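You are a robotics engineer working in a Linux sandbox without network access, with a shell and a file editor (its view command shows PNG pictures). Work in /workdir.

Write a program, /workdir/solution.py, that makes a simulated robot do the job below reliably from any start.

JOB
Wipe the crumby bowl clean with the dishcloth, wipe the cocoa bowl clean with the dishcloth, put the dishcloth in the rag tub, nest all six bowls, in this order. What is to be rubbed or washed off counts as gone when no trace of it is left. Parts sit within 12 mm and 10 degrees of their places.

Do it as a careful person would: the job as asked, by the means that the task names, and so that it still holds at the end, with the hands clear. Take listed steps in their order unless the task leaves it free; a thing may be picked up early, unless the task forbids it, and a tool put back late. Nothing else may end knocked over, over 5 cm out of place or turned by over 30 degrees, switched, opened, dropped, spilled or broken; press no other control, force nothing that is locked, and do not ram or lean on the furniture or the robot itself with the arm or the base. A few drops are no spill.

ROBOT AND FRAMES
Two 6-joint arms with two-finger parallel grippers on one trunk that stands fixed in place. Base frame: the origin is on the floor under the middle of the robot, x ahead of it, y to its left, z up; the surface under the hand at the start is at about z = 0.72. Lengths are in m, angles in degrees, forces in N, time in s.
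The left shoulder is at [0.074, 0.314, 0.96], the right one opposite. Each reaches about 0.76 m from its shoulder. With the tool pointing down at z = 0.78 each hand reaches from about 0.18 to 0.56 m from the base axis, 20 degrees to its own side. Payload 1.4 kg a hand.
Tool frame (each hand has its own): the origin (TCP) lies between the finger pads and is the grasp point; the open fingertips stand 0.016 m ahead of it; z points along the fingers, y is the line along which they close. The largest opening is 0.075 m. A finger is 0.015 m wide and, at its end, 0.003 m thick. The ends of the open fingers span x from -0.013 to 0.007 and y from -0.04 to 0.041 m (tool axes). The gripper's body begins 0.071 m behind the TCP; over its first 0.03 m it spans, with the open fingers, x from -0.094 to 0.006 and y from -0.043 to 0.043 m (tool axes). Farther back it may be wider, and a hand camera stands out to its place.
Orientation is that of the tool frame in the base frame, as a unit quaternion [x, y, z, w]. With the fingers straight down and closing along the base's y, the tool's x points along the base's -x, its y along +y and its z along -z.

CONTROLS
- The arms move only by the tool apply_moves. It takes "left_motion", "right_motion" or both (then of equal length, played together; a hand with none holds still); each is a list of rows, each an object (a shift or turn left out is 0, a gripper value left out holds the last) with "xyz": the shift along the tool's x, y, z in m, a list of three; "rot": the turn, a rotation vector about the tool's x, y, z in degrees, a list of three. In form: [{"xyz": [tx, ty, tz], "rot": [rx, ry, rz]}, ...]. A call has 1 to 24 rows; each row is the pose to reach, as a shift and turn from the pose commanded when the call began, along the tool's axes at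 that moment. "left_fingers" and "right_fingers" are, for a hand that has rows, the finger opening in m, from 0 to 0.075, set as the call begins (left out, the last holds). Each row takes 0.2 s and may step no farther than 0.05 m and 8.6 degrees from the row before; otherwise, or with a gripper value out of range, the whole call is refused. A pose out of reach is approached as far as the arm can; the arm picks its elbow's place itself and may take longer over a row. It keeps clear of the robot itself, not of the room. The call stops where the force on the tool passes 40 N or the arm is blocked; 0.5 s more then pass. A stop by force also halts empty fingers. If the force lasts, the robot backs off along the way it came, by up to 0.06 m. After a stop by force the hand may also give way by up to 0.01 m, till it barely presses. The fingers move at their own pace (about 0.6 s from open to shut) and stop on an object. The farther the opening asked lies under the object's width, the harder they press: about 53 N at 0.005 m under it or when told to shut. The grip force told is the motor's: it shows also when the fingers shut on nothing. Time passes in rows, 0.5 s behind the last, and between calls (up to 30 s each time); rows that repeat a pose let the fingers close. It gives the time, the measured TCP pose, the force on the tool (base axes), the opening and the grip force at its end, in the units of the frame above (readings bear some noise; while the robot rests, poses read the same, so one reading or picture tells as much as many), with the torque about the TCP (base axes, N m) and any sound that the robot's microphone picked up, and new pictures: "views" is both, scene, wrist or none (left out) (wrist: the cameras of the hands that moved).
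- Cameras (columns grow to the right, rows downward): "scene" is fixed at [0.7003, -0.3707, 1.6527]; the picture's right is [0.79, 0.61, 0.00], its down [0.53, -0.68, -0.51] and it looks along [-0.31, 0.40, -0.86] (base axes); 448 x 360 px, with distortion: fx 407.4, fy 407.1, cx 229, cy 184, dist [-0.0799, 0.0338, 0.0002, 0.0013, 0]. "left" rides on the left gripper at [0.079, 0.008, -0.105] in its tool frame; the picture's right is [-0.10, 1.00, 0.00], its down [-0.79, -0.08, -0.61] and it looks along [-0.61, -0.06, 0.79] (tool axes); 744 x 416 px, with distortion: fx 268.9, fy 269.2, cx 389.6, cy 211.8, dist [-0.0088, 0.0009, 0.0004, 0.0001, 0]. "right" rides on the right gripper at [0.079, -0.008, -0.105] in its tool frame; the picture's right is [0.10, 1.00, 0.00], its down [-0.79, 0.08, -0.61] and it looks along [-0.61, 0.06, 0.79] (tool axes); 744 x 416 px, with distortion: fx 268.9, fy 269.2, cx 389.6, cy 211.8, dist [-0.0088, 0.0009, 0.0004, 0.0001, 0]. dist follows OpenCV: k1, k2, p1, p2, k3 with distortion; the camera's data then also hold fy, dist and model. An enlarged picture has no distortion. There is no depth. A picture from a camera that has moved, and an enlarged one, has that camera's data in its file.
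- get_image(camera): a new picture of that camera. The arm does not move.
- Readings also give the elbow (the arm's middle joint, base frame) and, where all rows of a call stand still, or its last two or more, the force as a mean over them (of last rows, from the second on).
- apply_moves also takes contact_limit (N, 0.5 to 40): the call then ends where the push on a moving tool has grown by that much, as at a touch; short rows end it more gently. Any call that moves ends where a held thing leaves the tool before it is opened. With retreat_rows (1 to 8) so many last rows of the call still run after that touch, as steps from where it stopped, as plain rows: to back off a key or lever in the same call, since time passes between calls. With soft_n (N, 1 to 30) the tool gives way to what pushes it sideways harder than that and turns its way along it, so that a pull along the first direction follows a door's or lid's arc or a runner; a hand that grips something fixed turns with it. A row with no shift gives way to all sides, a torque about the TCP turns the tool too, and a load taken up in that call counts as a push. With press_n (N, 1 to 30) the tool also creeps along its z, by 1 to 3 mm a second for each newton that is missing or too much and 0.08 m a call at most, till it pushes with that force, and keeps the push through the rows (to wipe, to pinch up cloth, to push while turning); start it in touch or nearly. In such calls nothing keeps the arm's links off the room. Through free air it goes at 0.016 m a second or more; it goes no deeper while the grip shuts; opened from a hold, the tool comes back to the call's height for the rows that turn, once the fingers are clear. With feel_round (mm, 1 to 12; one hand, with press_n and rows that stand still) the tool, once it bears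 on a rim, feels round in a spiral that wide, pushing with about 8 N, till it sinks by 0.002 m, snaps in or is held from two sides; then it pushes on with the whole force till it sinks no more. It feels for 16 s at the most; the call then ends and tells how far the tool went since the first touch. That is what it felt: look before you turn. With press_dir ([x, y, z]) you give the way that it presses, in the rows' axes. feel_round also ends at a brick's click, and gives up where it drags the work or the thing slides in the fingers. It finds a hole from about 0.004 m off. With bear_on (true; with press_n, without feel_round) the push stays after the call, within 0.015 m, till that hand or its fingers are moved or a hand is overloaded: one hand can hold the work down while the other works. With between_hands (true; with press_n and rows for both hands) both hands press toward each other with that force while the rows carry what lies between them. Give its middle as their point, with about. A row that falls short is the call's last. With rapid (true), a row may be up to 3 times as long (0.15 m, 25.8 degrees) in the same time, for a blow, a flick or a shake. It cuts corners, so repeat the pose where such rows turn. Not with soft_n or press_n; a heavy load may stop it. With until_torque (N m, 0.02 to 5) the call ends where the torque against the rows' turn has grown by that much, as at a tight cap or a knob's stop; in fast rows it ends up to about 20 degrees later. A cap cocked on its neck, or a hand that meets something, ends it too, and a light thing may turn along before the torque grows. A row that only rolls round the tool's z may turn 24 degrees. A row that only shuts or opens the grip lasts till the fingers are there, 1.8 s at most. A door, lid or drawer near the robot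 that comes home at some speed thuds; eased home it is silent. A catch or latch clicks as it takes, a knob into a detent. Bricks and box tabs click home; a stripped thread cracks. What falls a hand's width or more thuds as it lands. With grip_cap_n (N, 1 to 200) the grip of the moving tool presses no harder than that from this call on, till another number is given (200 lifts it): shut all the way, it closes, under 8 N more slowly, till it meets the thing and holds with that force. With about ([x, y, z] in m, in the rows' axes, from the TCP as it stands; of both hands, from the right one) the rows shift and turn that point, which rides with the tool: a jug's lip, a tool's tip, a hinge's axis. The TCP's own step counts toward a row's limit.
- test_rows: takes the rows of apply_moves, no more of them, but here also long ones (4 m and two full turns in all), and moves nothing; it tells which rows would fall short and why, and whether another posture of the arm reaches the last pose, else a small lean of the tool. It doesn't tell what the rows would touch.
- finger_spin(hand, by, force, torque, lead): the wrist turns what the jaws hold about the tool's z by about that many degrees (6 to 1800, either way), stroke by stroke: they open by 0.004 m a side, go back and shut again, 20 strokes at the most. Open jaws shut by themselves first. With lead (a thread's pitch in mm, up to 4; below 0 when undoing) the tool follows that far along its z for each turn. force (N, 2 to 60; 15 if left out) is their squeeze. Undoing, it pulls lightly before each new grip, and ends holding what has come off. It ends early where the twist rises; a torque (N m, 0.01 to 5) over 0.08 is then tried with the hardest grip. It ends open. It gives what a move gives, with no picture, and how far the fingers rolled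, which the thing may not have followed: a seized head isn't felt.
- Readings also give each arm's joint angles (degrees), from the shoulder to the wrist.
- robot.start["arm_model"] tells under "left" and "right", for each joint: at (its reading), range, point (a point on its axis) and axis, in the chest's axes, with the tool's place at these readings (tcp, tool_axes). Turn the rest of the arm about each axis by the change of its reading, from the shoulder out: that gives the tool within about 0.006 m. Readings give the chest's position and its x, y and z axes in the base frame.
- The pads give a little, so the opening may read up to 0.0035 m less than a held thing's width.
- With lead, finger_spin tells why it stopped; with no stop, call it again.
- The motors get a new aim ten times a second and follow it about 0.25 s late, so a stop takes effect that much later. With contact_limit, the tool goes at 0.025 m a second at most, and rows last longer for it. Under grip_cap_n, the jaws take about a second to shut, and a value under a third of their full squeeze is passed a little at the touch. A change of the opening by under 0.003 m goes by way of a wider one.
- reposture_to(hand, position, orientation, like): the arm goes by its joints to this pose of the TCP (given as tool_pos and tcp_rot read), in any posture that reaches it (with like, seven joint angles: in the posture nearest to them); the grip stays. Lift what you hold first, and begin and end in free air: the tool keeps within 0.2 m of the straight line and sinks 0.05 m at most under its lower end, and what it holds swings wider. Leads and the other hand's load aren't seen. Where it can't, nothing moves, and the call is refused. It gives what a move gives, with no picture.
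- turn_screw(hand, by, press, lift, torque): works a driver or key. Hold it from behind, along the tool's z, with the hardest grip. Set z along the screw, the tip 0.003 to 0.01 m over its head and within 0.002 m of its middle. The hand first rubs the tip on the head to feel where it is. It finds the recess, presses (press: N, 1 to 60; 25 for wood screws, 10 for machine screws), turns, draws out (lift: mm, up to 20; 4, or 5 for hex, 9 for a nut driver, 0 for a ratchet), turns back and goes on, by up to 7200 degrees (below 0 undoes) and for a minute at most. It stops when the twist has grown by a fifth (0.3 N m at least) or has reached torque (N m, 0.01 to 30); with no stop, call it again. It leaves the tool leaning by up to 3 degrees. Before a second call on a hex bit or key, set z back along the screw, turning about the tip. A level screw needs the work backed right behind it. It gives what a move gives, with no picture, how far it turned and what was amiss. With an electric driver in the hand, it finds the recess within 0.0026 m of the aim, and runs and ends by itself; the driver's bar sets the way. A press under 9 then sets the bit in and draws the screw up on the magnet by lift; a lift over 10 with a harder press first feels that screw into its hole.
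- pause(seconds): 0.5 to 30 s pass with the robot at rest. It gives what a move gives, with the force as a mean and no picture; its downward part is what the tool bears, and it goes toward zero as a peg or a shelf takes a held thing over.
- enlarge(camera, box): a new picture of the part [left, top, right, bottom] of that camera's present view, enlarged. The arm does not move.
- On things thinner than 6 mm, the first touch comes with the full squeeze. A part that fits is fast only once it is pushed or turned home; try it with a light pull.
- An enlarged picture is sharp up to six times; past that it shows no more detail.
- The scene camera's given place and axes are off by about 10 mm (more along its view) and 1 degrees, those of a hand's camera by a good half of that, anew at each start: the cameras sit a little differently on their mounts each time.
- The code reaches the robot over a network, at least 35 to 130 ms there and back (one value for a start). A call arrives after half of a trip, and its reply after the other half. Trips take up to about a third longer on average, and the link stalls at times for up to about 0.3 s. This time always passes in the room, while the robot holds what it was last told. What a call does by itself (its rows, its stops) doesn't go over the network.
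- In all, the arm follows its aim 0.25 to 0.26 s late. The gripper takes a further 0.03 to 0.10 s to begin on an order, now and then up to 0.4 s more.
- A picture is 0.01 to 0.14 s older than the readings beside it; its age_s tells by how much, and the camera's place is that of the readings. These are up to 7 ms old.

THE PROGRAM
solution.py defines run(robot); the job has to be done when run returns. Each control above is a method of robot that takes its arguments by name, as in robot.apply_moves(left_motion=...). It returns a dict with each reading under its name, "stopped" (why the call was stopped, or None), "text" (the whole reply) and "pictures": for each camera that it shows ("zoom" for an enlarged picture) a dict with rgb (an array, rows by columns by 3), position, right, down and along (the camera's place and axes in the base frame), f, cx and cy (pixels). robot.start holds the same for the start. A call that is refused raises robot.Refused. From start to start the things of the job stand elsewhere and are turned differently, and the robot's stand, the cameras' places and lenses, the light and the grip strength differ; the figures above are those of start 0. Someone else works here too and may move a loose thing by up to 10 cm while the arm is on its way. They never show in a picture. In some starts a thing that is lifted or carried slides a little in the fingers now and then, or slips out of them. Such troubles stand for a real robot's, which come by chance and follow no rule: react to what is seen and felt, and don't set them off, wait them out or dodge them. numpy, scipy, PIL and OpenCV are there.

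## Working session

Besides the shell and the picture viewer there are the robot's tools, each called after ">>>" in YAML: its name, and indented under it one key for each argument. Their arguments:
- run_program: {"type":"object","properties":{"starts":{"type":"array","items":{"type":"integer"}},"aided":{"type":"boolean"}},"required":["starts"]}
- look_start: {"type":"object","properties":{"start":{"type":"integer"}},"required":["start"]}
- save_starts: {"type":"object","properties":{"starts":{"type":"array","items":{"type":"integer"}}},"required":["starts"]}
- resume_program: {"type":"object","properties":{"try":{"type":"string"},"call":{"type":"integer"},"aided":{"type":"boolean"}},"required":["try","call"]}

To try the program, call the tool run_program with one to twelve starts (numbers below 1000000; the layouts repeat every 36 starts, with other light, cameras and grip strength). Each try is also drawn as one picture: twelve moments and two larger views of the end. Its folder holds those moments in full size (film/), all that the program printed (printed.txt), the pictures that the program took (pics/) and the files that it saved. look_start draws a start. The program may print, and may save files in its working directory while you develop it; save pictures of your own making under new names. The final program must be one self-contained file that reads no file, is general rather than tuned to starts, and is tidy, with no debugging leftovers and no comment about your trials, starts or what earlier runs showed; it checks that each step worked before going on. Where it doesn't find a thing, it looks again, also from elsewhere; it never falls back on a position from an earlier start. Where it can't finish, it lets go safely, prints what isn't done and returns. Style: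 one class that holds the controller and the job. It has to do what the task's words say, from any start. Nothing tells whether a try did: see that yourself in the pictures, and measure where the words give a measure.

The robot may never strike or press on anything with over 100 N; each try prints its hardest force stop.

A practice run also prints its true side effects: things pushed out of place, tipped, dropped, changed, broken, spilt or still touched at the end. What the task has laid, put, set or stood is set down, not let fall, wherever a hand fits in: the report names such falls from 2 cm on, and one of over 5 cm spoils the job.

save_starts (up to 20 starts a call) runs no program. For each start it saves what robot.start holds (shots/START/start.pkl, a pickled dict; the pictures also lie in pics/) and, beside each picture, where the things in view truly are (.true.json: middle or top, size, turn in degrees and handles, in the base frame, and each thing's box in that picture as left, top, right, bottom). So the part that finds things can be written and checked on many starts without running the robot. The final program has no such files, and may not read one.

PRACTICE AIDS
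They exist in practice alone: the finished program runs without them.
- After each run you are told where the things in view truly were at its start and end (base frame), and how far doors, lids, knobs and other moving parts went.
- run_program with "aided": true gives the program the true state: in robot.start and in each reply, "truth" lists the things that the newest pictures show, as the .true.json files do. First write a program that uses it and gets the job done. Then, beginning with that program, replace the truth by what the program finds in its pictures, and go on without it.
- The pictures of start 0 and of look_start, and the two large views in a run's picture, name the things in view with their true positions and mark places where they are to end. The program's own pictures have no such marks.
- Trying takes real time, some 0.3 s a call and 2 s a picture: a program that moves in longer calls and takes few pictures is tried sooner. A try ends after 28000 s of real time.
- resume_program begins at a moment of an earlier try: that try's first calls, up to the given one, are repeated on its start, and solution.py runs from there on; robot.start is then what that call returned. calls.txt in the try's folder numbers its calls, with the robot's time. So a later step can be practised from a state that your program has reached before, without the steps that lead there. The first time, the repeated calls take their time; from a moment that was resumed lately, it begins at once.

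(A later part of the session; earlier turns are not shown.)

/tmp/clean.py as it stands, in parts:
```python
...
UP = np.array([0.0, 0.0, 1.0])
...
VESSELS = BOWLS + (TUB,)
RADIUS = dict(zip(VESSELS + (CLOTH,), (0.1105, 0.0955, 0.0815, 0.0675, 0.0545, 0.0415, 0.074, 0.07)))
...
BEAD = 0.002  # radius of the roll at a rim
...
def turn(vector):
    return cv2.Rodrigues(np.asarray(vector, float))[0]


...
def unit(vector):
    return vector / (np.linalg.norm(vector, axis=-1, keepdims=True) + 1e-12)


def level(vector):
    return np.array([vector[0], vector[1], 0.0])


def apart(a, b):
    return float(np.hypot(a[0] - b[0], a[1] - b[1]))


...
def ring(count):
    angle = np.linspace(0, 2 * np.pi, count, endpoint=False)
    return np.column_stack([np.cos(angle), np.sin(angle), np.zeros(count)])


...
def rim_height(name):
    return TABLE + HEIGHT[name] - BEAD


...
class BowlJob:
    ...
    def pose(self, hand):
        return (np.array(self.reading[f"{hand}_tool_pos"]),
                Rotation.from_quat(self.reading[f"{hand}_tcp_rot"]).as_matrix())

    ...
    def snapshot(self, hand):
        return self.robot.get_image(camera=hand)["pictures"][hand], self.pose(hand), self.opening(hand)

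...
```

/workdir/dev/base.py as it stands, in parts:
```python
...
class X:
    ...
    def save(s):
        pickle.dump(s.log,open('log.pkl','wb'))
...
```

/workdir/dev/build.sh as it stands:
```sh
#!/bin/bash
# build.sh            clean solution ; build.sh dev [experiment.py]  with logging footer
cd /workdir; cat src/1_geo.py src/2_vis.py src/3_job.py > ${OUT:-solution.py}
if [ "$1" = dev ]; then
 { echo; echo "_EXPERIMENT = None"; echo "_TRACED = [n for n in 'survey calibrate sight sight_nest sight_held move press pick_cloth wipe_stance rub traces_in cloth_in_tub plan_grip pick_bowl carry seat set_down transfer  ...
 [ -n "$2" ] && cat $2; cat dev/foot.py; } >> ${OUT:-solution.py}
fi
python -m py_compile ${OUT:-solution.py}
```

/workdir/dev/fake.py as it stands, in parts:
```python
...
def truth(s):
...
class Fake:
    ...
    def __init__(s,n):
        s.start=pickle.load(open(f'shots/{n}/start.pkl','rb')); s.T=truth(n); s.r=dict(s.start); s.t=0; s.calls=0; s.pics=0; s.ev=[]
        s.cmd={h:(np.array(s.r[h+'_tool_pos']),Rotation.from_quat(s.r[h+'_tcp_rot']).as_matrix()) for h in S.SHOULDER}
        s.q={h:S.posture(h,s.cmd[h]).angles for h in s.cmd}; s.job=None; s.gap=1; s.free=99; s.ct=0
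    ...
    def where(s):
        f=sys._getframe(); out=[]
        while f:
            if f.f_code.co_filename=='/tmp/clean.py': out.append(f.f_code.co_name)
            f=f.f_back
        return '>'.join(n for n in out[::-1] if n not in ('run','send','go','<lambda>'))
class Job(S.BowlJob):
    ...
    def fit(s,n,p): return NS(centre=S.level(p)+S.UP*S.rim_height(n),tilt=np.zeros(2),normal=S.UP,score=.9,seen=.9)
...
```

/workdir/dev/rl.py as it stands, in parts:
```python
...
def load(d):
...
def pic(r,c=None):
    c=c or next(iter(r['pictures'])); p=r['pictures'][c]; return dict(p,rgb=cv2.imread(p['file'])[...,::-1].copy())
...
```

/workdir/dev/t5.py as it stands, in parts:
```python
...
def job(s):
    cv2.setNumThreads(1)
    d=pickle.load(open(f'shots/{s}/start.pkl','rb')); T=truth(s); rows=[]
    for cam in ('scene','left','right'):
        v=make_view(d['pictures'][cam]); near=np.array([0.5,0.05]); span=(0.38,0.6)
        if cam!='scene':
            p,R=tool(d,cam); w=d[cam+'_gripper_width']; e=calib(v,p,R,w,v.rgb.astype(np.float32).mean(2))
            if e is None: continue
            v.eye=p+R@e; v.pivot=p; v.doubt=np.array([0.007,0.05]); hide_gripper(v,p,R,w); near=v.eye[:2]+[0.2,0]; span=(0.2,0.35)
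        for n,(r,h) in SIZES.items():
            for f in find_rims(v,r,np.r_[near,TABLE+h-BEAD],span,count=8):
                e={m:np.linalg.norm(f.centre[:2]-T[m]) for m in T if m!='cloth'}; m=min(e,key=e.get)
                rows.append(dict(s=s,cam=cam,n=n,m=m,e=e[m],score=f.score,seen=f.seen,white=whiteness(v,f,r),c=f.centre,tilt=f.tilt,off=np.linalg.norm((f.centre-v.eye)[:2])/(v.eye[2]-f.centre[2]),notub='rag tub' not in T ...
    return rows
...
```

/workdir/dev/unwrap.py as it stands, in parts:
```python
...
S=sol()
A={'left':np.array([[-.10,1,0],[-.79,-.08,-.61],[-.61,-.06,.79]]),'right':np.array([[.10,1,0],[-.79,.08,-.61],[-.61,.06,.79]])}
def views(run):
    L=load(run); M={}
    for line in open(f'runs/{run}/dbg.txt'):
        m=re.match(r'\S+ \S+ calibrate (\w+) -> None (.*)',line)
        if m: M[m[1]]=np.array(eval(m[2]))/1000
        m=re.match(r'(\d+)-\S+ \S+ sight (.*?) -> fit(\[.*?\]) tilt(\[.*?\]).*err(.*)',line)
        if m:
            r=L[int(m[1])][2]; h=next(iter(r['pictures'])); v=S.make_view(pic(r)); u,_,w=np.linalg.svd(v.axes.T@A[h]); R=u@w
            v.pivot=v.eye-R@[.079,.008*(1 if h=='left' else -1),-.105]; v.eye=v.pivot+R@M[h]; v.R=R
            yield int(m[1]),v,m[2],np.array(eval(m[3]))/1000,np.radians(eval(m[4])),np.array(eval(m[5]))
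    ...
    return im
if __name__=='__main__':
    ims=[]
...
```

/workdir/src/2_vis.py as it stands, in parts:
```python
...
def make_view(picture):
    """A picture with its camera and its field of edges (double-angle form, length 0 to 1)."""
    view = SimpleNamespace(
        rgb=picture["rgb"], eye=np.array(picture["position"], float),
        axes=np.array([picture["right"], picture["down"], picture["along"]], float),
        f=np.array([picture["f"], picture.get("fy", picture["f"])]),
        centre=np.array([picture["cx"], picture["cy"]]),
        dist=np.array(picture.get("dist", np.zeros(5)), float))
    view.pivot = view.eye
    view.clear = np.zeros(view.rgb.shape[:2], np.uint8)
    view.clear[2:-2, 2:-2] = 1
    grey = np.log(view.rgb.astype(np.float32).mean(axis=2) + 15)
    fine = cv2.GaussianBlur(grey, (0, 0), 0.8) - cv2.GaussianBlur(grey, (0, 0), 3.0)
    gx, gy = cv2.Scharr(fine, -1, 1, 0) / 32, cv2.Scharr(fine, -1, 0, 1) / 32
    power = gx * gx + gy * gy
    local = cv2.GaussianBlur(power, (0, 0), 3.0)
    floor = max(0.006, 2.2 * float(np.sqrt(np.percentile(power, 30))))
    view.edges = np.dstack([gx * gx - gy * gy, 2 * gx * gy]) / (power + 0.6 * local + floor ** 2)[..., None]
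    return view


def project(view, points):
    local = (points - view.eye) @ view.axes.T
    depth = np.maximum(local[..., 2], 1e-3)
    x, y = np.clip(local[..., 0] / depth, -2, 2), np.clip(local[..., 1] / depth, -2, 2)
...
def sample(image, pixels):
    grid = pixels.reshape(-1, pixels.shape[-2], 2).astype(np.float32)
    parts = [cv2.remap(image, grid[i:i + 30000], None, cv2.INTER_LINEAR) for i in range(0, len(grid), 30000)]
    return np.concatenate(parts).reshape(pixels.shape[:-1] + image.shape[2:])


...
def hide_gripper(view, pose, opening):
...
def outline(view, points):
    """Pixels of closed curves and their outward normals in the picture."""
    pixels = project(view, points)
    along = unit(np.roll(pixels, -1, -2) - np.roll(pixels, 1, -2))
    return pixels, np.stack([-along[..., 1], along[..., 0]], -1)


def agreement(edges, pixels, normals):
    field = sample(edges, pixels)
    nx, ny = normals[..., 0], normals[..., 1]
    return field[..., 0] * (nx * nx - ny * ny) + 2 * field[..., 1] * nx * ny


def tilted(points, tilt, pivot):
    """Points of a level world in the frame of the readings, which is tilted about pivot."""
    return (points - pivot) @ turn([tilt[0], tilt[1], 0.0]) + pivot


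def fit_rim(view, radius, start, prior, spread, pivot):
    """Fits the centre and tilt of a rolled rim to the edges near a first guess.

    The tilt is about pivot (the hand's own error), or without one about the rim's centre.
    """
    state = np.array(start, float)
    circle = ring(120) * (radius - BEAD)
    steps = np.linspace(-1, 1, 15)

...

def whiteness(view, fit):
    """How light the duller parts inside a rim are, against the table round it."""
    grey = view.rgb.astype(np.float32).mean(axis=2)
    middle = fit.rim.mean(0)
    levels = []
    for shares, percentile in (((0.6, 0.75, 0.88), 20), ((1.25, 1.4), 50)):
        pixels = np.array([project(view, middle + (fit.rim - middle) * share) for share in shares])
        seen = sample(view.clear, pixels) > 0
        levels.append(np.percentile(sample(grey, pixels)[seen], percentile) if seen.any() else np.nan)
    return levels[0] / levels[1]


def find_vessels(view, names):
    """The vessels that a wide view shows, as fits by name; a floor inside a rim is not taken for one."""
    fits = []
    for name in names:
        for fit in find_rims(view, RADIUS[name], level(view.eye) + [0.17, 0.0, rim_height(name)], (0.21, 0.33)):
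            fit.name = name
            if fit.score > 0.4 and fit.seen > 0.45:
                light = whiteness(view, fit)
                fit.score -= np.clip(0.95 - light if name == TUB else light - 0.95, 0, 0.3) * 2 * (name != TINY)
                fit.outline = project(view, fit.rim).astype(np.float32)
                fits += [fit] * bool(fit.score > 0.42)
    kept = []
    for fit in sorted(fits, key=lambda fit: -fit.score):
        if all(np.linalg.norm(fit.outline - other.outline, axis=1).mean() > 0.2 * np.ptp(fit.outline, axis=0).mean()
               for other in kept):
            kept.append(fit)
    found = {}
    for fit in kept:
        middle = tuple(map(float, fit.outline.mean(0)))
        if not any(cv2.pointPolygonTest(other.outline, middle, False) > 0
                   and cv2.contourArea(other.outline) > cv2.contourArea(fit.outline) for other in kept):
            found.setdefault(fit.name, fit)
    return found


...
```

```bash
cd /workdir && export OMP_NUM_THREADS=1 && cp -r src src_v1 && python - <<'E'
s=open('src/2_vis.py').read()
# make_view
s=s.replace('''    """A picture with its camera and its field of edges (double-angle form, length 0 to 1)."""''','''    """A picture with its camera, its edges (double-angle form, length 0 to 1) and its sharp slopes."""''')
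s=s.replace('''    view.edges = np.dstack([gx * gx - gy * gy, 2 * gx * gy]) / (power + 0.6 * local + floor ** 2)[..., None]
    return view
''','''    view.edges = np.dstack([gx * gx - gy * gy, 2 * gx * gy]) / (power + 0.6 * local + floor ** 2)[..., None]
    colour = np.log(view.rgb.astype(np.float32) + 12)
    shades = np.dstack([colour.mean(axis=2), 2.5 * (colour[..., 2] - colour[..., 0])])
    sharp = cv2.GaussianBlur(shades, (0, 0), 0.8) - cv2.GaussianBlur(shades, (0, 0), 2.2)
    view.slopes = np.dstack([cv2.Scharr(sharp, -1, 1, 0), cv2.Scharr(sharp, -1, 0, 1)]) / 32
    return view
''')
a=s.index("def fit_rim(view"); b=s.index("def whiteness")
s=s[:a]+'''def rim_points(rims, count):
    """Middle lines of rims, which are rows of offset (x, y, z) and radius."""
    return rims[:, None, :3] + (rims[:, None, 3:] - BEAD) * ring(count)


def lone_rim(name):
    return np.array([[0.0, 0.0, 0.0, RADIUS[name]]])


def rim_frame(view, points):
    """Pixels, normals and pixels to the millimetre along rims, each as one flat list."""
    pixels, normals = outline(view, points)
    across = unit(np.cross(np.roll(points, -1, -2) - np.roll(points, 1, -2), points - view.eye))
    scale = np.abs(((project(view, points + 0.001 * across) - pixels) * normals).sum(-1)).clip(0.5, 10)
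    return pixels.reshape(-1, 1, 2), normals.reshape(-1, 1, 2), scale.reshape(-1, 1)


def band_match(view, pixels, normals, scale):
    """How much each place across a line, in quarter millimetres, looks like the middle of a rim.

    A rim is a light band with a sharp outer edge. Three points along the line give one row.
    """
    places = pixels + (np.arange(-64, 65) / 4 * scale)[..., None] * normals
    seen = (sample(view.clear, places) > 0).reshape(-1, 3, 129).all(axis=1)
    slopes = sample(view.slopes, places)
    slopes = slopes[..., :2] * normals[..., :1] + slopes[..., 2:] * normals[..., 1:]
    slopes = (slopes.reshape(-1, 3, 129, 2).mean(axis=1) * seen[..., None]).astype(np.float32)
    power = (slopes ** 2).sum(axis=-1)
    norm = power + 6 * cv2.blur(power, (49, 3)) + 0.004 ** 2
    light, blue = slopes[..., 0] / np.sqrt(norm), slopes[..., 1] / np.sqrt(norm)
    match = (np.roll(power / norm + 0.35 * blue, -8, 1) - 0.3 * np.roll(cv2.blur(light, (5, 1)), -7, 1)
             + 0.4 * np.roll(cv2.blur(light, (13, 1)), 7, 1))
    usual = (match * seen).sum(axis=1, keepdims=True) / (seen.sum(axis=1, keepdims=True) + 1)
    return np.where(np.roll(seen, -8, 1), match - usual, 0).astype(np.float32), seen[:, 56:73].all(axis=1)


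def fit_rims(view, rims, start, prior, spread, pivot, reach):
    """Fits the centre and tilt of a set of rims, by trials that narrow down from within reach of start.

    The tilt is about pivot (the hand's own error), or without one about the centre.
    """
    state, chance = np.array(start, float), np.random.default_rng(0)
    circles = rim_points(rims, 300 if len(rims) < 3 else 150)

    def points(values):
        return tilted(values[:3] + circles, values[3:], values[:3] if pivot is None else pivot)

    for span in (1000 * reach, 2.0):
        pixels, normals, scale = rim_frame(view, points(state))
        match, seen = band_match(view, pixels, normals, scale)
        effect = np.hstack([((project(view, points(state + 1e-4 * axis)).reshape(-1, 1, 2) - pixels) * normals).sum(2)
                            for axis in np.eye(5)]) / (1e-4 * scale)
        effect = effect[1::3]
        firmness = effect[seen].T @ effect[seen] / max(seen.sum(), 1) + np.diag((0.5 * span / spread) ** 2)
        best, width = np.zeros((1, 5)), span / 4
        for blur, keep in ((0.25 * span, 30), (0.15 * span, 12), (0.1 * span, 6)):
            steps = chance.normal(size=(len(best), 2400 // len(best), 5)) @ np.linalg.cholesky(np.linalg.inv(firmness)).T
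            trials = np.vstack([best, (best[:, None] + width * steps).reshape(-1, 5)])
            columns = np.rint(4 * trials @ effect.T).clip(-52, 52).astype(np.int32) + 64
            soft = cv2.GaussianBlur(match, (0, 0), 2.8 * blur, sigmaY=0.01)
            merit = soft.take(columns + 129 * np.arange(len(soft), dtype=np.int32)).mean(axis=1)
            merit = merit - 0.003 * (((state + trials - prior) / spread) ** 2).sum(axis=1)
            best, width = trials[np.argsort(-merit)[:keep]], 0.35 * blur
        state = state + best[0]
    pixels, normals, scale = (part[1::3] for part in rim_frame(view, points(state)))
    band = pixels + (np.linspace(-2.6, 2.6, 9) * scale)[..., None] * normals
    strength = np.linalg.norm(sample(view.edges, band), axis=-1)
    aligned = (agreement(view.edges, band, normals) / (strength + 1e-6)).clip(0) ** 8
    support = np.clip((strength * (1.3 * aligned - 0.3)).mean(axis=1) / 0.25, -1, 1) @ seen
    surprise = float((((state - prior) / spread)[2:] ** 2).sum())
    return SimpleNamespace(centre=state[:3], tilt=state[3:], rim=points(state)[0, ::3], seen=seen.mean(),
                           normal=turn([*state[3:], 0.0])[2], support=support / max(seen.sum(), 1),
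                           sharp=float(soft[:, 64] @ seen * 0 + soft[np.arange(len(soft)), np.rint(4 * best[0] @ effect.T).clip(-52, 52).astype(int) + 64].sum() / max(seen.sum(), 1)),
                           surprise=surprise, score=support / max(seen.sum(), len(seen) / 2) - 0.025 * surprise)


def find_rims(view, rims, near, span, doubt=(0.007, 0.05), tilt=(0.0, 0.0), loose=False, count=5):
    """Fits, best first, of a set of rims within span of a guessed centre.

    doubt is that of the height and of the tilt; loose rims may be tilted by themselves.
    """
    distance, radius = np.linalg.norm(near - view.eye), rims[0, 3]
    step = float(np.clip(distance * 0.016, 0.0025, 0.0055))
    axis = np.arange(-int(span / step), int(span / step) + 1) * step
    flat = near + np.stack(np.meshgrid(axis, axis, [0.0], indexing="ij"), -1)[:, :, 0]
    scale_doubt = (doubt[0] + doubt[1] * apart(near, view.pivot)) / max(view.eye[2] - near[2], 0.05)
    layers = int(np.clip(round(1.5 * scale_doubt * radius / step), 0, 3))
    depths = np.arange(-layers, layers + 1)[:, None] * step / radius
    centres = flat[:, :, None] + depths * (flat - view.eye)[:, :, None]
    edges = cv2.GaussianBlur(view.edges * view.clear[..., None], (0, 0), max(0.8, 0.55 * step * view.f[0] / distance))
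    circles = rim_points(rims, 36 if len(rims) < 3 else 20)
    scores = np.full(centres.shape[:3], -1.0, np.float32)
    framed = (np.abs(project(view, flat) - view.centre) < 1.15 * view.centre).all(axis=-1) | (span < 0.05)
    for index in np.flatnonzero(framed.any(axis=1)):
        row = centres[index, framed[index]][..., None, None, :]
        pixels, normals = outline(view, tilted(row + circles, tilt, row if loose else view.pivot))
        seen = sample(view.clear, pixels) > 0
        scores[index, framed[index]] = ((agreement(edges, pixels, normals) * seen).sum(axis=(-1, -2))
                                        / np.maximum(seen.sum(axis=(-1, -2)), 0.55 * circles.size / 3))
    best = scores.max(axis=2)
    peaks = sorted(map(tuple, np.argwhere(best >= cv2.dilate(best, np.ones((3, 3))))), key=lambda at: -best[at])
    spread = np.array([0.2, 0.2, doubt[0], doubt[1], doubt[1]])
    fits = [fit_rims(view, rims, np.r_[centres[at][scores[at].argmax()], tilt], np.r_[flat[at], tilt], spread,
                     None if loose else view.pivot, 0.009) for at in peaks[:count]]
    return sorted(fits, key=lambda fit: -fit.score)


'''+s[b:]
s=s.replace("find_rims(view, RADIUS[name], level(view.eye) + [0.17, 0.0, rim_height(name)], (0.21, 0.33))","find_rims(view, lone_rim(name), level(view.eye + 0.15 * view.axes[2]) + UP * rim_height(name), 0.32)")
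open('src/2_vis.py','w').write(s)
E
cat > dev/t7.py <<'E'
"""score separation on survey pictures"""
import sys,re,time; sys.path.insert(0,'dev')
from unwrap import *
import fake
def allviews(run):
    L=load(run); M={}
    for line in open(f'runs/{run}/dbg.txt'):
        m=re.match(r'\S+ \S+ calibrate (\w+) -> None (.*)',line)
        if m: M[m[1]]=np.array(eval(m[2]))/1000
    for n,(nm,k,r) in enumerate(L):
        if nm=='get_image':
            h=next(iter(r['pictures']))
            if h=='scene': continue
            def mk(r=r,h=h,op=0.075):
                v=S.make_view(pic(r)); u,_,w=np.linalg.svd(v.axes.T@A[h]); R=u@w
                v.pivot=v.eye-R@[.079,.008*(1 if h=='left' else -1),-.105]; v.eye=v.pivot+R@M[h]; v.R=R; S.hide_gripper(v,(v.pivot,R),op); return v
            yield n,mk
if __name__=='__main__':
    out=[]; t0=time.process_time(); nv=0
    for s,last in ((0,10),(2,28),(10,10),(17,10)):
        T=fake.truth(s)
        for n,mk in allviews(f'008_start{s}'):
            if n>last: break
            v=mk(); nv+=1
            for name in S.VESSELS:
                for f in S.find_rims(v,S.lone_rim(name),S.level(v.eye+0.15*v.axes[2])+S.UP*S.rim_height(name),0.32):
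                    d={o:S.apart(f.centre,T[o]) for o in S.VESSELS}; o=min(d,key=d.get)
                    kind=1 if d[name]<0.04 else 2 if d[o]<S.RADIUS[o]+.03 else 0
                    out.append((kind,f.score,f.support,f.sharp,f.surprise,f.seen,S.whiteness(v,f),S.VESSELS.index(name),S.VESSELS.index(o),d[name],s,n,S.apart(f.centre,v.eye)/(v.eye[2]-f.centre[2])))
    print((time.process_time()-t0)/nv); np.save('/tmp/sc.npy',np.array(out))
E
python dev/t7.py; python - <<'E'
import numpy as np,cv2
a=np.load('/tmp/sc.npy'); im=np.full((600,1500,3),255,np.uint8)
for r in a[a[:,5]>.45]:
    c=[(160,160,160),(0,160,0),(0,0,255)][int(r[0])]
    cv2.circle(im,(int(r[1]*600+100),int(590-r[3]*800)),3,c,-1)
    if r[1]>.4 and r[6]==r[6]: cv2.circle(im,(int(850+r[6]*350),int(590-r[1]*550)),5 if r[8]==6 else 3,(255,0,0) if r[8]==6 else c,-1)
for x in (0,.2,.4,.6,.8,1): cv2.putText(im,str(x),(int(x*600+100),595),0,.5,(0,0,0)); cv2.putText(im,str(x),(5,int(590-x*800)),0,.5,(0,0,0)); cv2.putText(im,str(round(x+.4,1)),(int(850+(x+.4)*350),595),0,.5,(0,0,0))
cv2.imwrite('dev/a.png',im)
E
```

```text
5.942106637458334
```

View /workdir/dev/a.png

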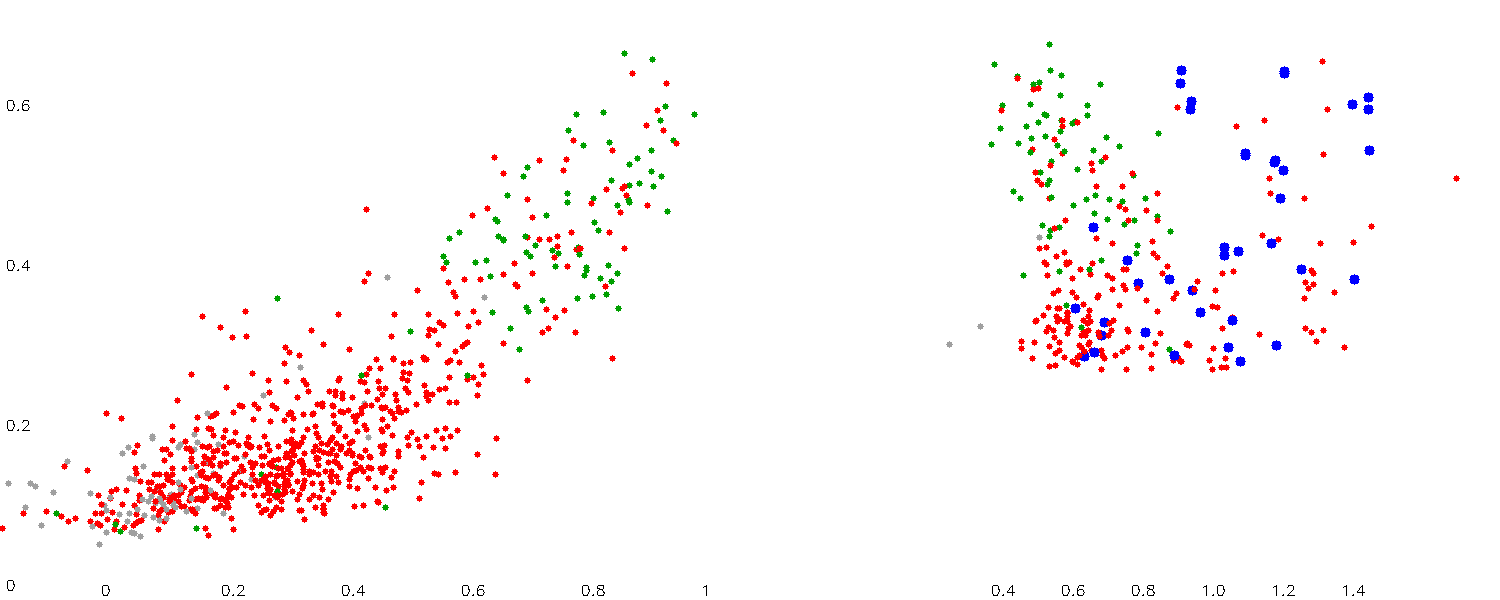

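```bash
cd /workdir && export OMP_NUM_THREADS=1 && python - <<'E'
s=open('src/2_vis.py').read()
a=s.index("    return SimpleNamespace(centre=state[:3], tilt=state[3:], rim=points(state)[0"); b=s.index("def find_rims")
s=s[:a]+'''    score = (0.5 * support + 0.8 * len(seen) * fitness) / max(seen.sum(), 0.3 * len(seen))
    return SimpleNamespace(centre=state[:3], tilt=state[3:], rim=points(state)[0, ::3], seen=seen.mean(),
                           normal=turn([*state[3:], 0.0])[2], score=score - 0.025 * surprise)


'''+s[b:]
s=s.replace('''            merit = soft.take(columns + 129 * np.arange(len(soft), dtype=np.int32)).mean(axis=1)
            merit = merit - 0.003 * (((state + trials - prior) / spread) ** 2).sum(axis=1)
            best, width = trials[np.argsort(-merit)[:keep]], 0.35 * blur
''','''            merit = soft.take(columns + 129 * np.arange(len(soft), dtype=np.int32)).mean(axis=1)
            order = np.argsort(0.003 * (((state + trials - prior) / spread) ** 2).sum(axis=1) - merit)
            best, fitness, width = trials[order[:keep]], merit[order[0]], 0.35 * blur
''')
open('src/2_vis.py','w').write(s)
E
cat > /tmp/t.py <<'E'
import sys; sys.path.insert(0,'dev')
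from t7 import *
from scipy.spatial.transform import Rotation
out=[]
def feats(v,T,tag):
    for name in (S.TUB,S.LARGE,S.MEDIUM,S.COCOA,S.TINY):
        if name not in T: continue
        c=T[name]+S.UP*S.rim_height(name)
        if S.apart(c,v.eye)>1.5*(v.eye[2]-c[2]) or not S.sample(v.clear,S.project(v,c+S.ring(20)*S.RADIUS[name])[None]).mean()>.5: continue
        f=S.find_rims(v,S.lone_rim(name),c,0.03,count=3)[0]
        if f.score<.45: continue
        grey=v.rgb.astype(np.float32).mean(2); m=f.rim.mean(0)
        def lv(shares):
            px=np.array([S.project(v,m+(f.rim-m)*s) for s in shares]); k=S.sample(v.clear,px)>0; return S.sample(grey,px)[k]
        i=lv((.45,.55,.65,.75,.85)); o=lv((1.3,1.5,1.7)); r=lv((1.0,))
        out.append((name==S.TUB,np.percentile(i,20)/np.median(o),np.percentile(i,10)/np.percentile(i,90),np.percentile(i,20)/np.median(r),f.score,np.percentile(i,20)/np.median(grey),name==S.TINY))
for s in range(36):
    d=pickle.load(open(f'shots/{s}/start.pkl','rb')); T=fake.truth(s)
    for h in ('left','right'):
        v=S.make_view(d['pictures'][h]); pose=np.array(d[h+'_tool_pos']),Rotation.from_quat(d[h+'_tcp_rot']).as_matrix(); v.pivot=pose[0]; S.hide_gripper(v,pose,.075); feats(v,T,s)
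for s,last in ((0,10),(2,28),(10,10),(17,10)):
    for n,mk in allviews(f'008_start{s}'):
        if n<=last: feats(mk(),fake.truth(s),s)
a=np.array(out,float); im=np.full((600,1500,3),255,np.uint8)
for r in a:
    c=(255,0,0) if r[0] else (0,160,255) if r[6] else (0,160,0)
    for k,j in enumerate((1,3,5)): cv2.circle(im,(int(r[j]*300+500*k-50),int(590-r[2]*580)),3,c,-1)
for k in range(3):
  for x in (.4,.6,.8,1,1.2,1.4): cv2.putText(im,str(x),(int(x*300+500*k-50),595),0,.4,(0,0,0)); cv2.putText(im,str(x),(5,int(590-x*580)),0,.4,(0,0,0))
cv2.imwrite('dev/a.png',im); print(len(a),a[:,0].sum(),np.percentile(a[:,4],[5,20,50]))
E
python /tmp/t.py
```

```text
223 21.0 [0.54553372 0.64106601 0.74036709]
```

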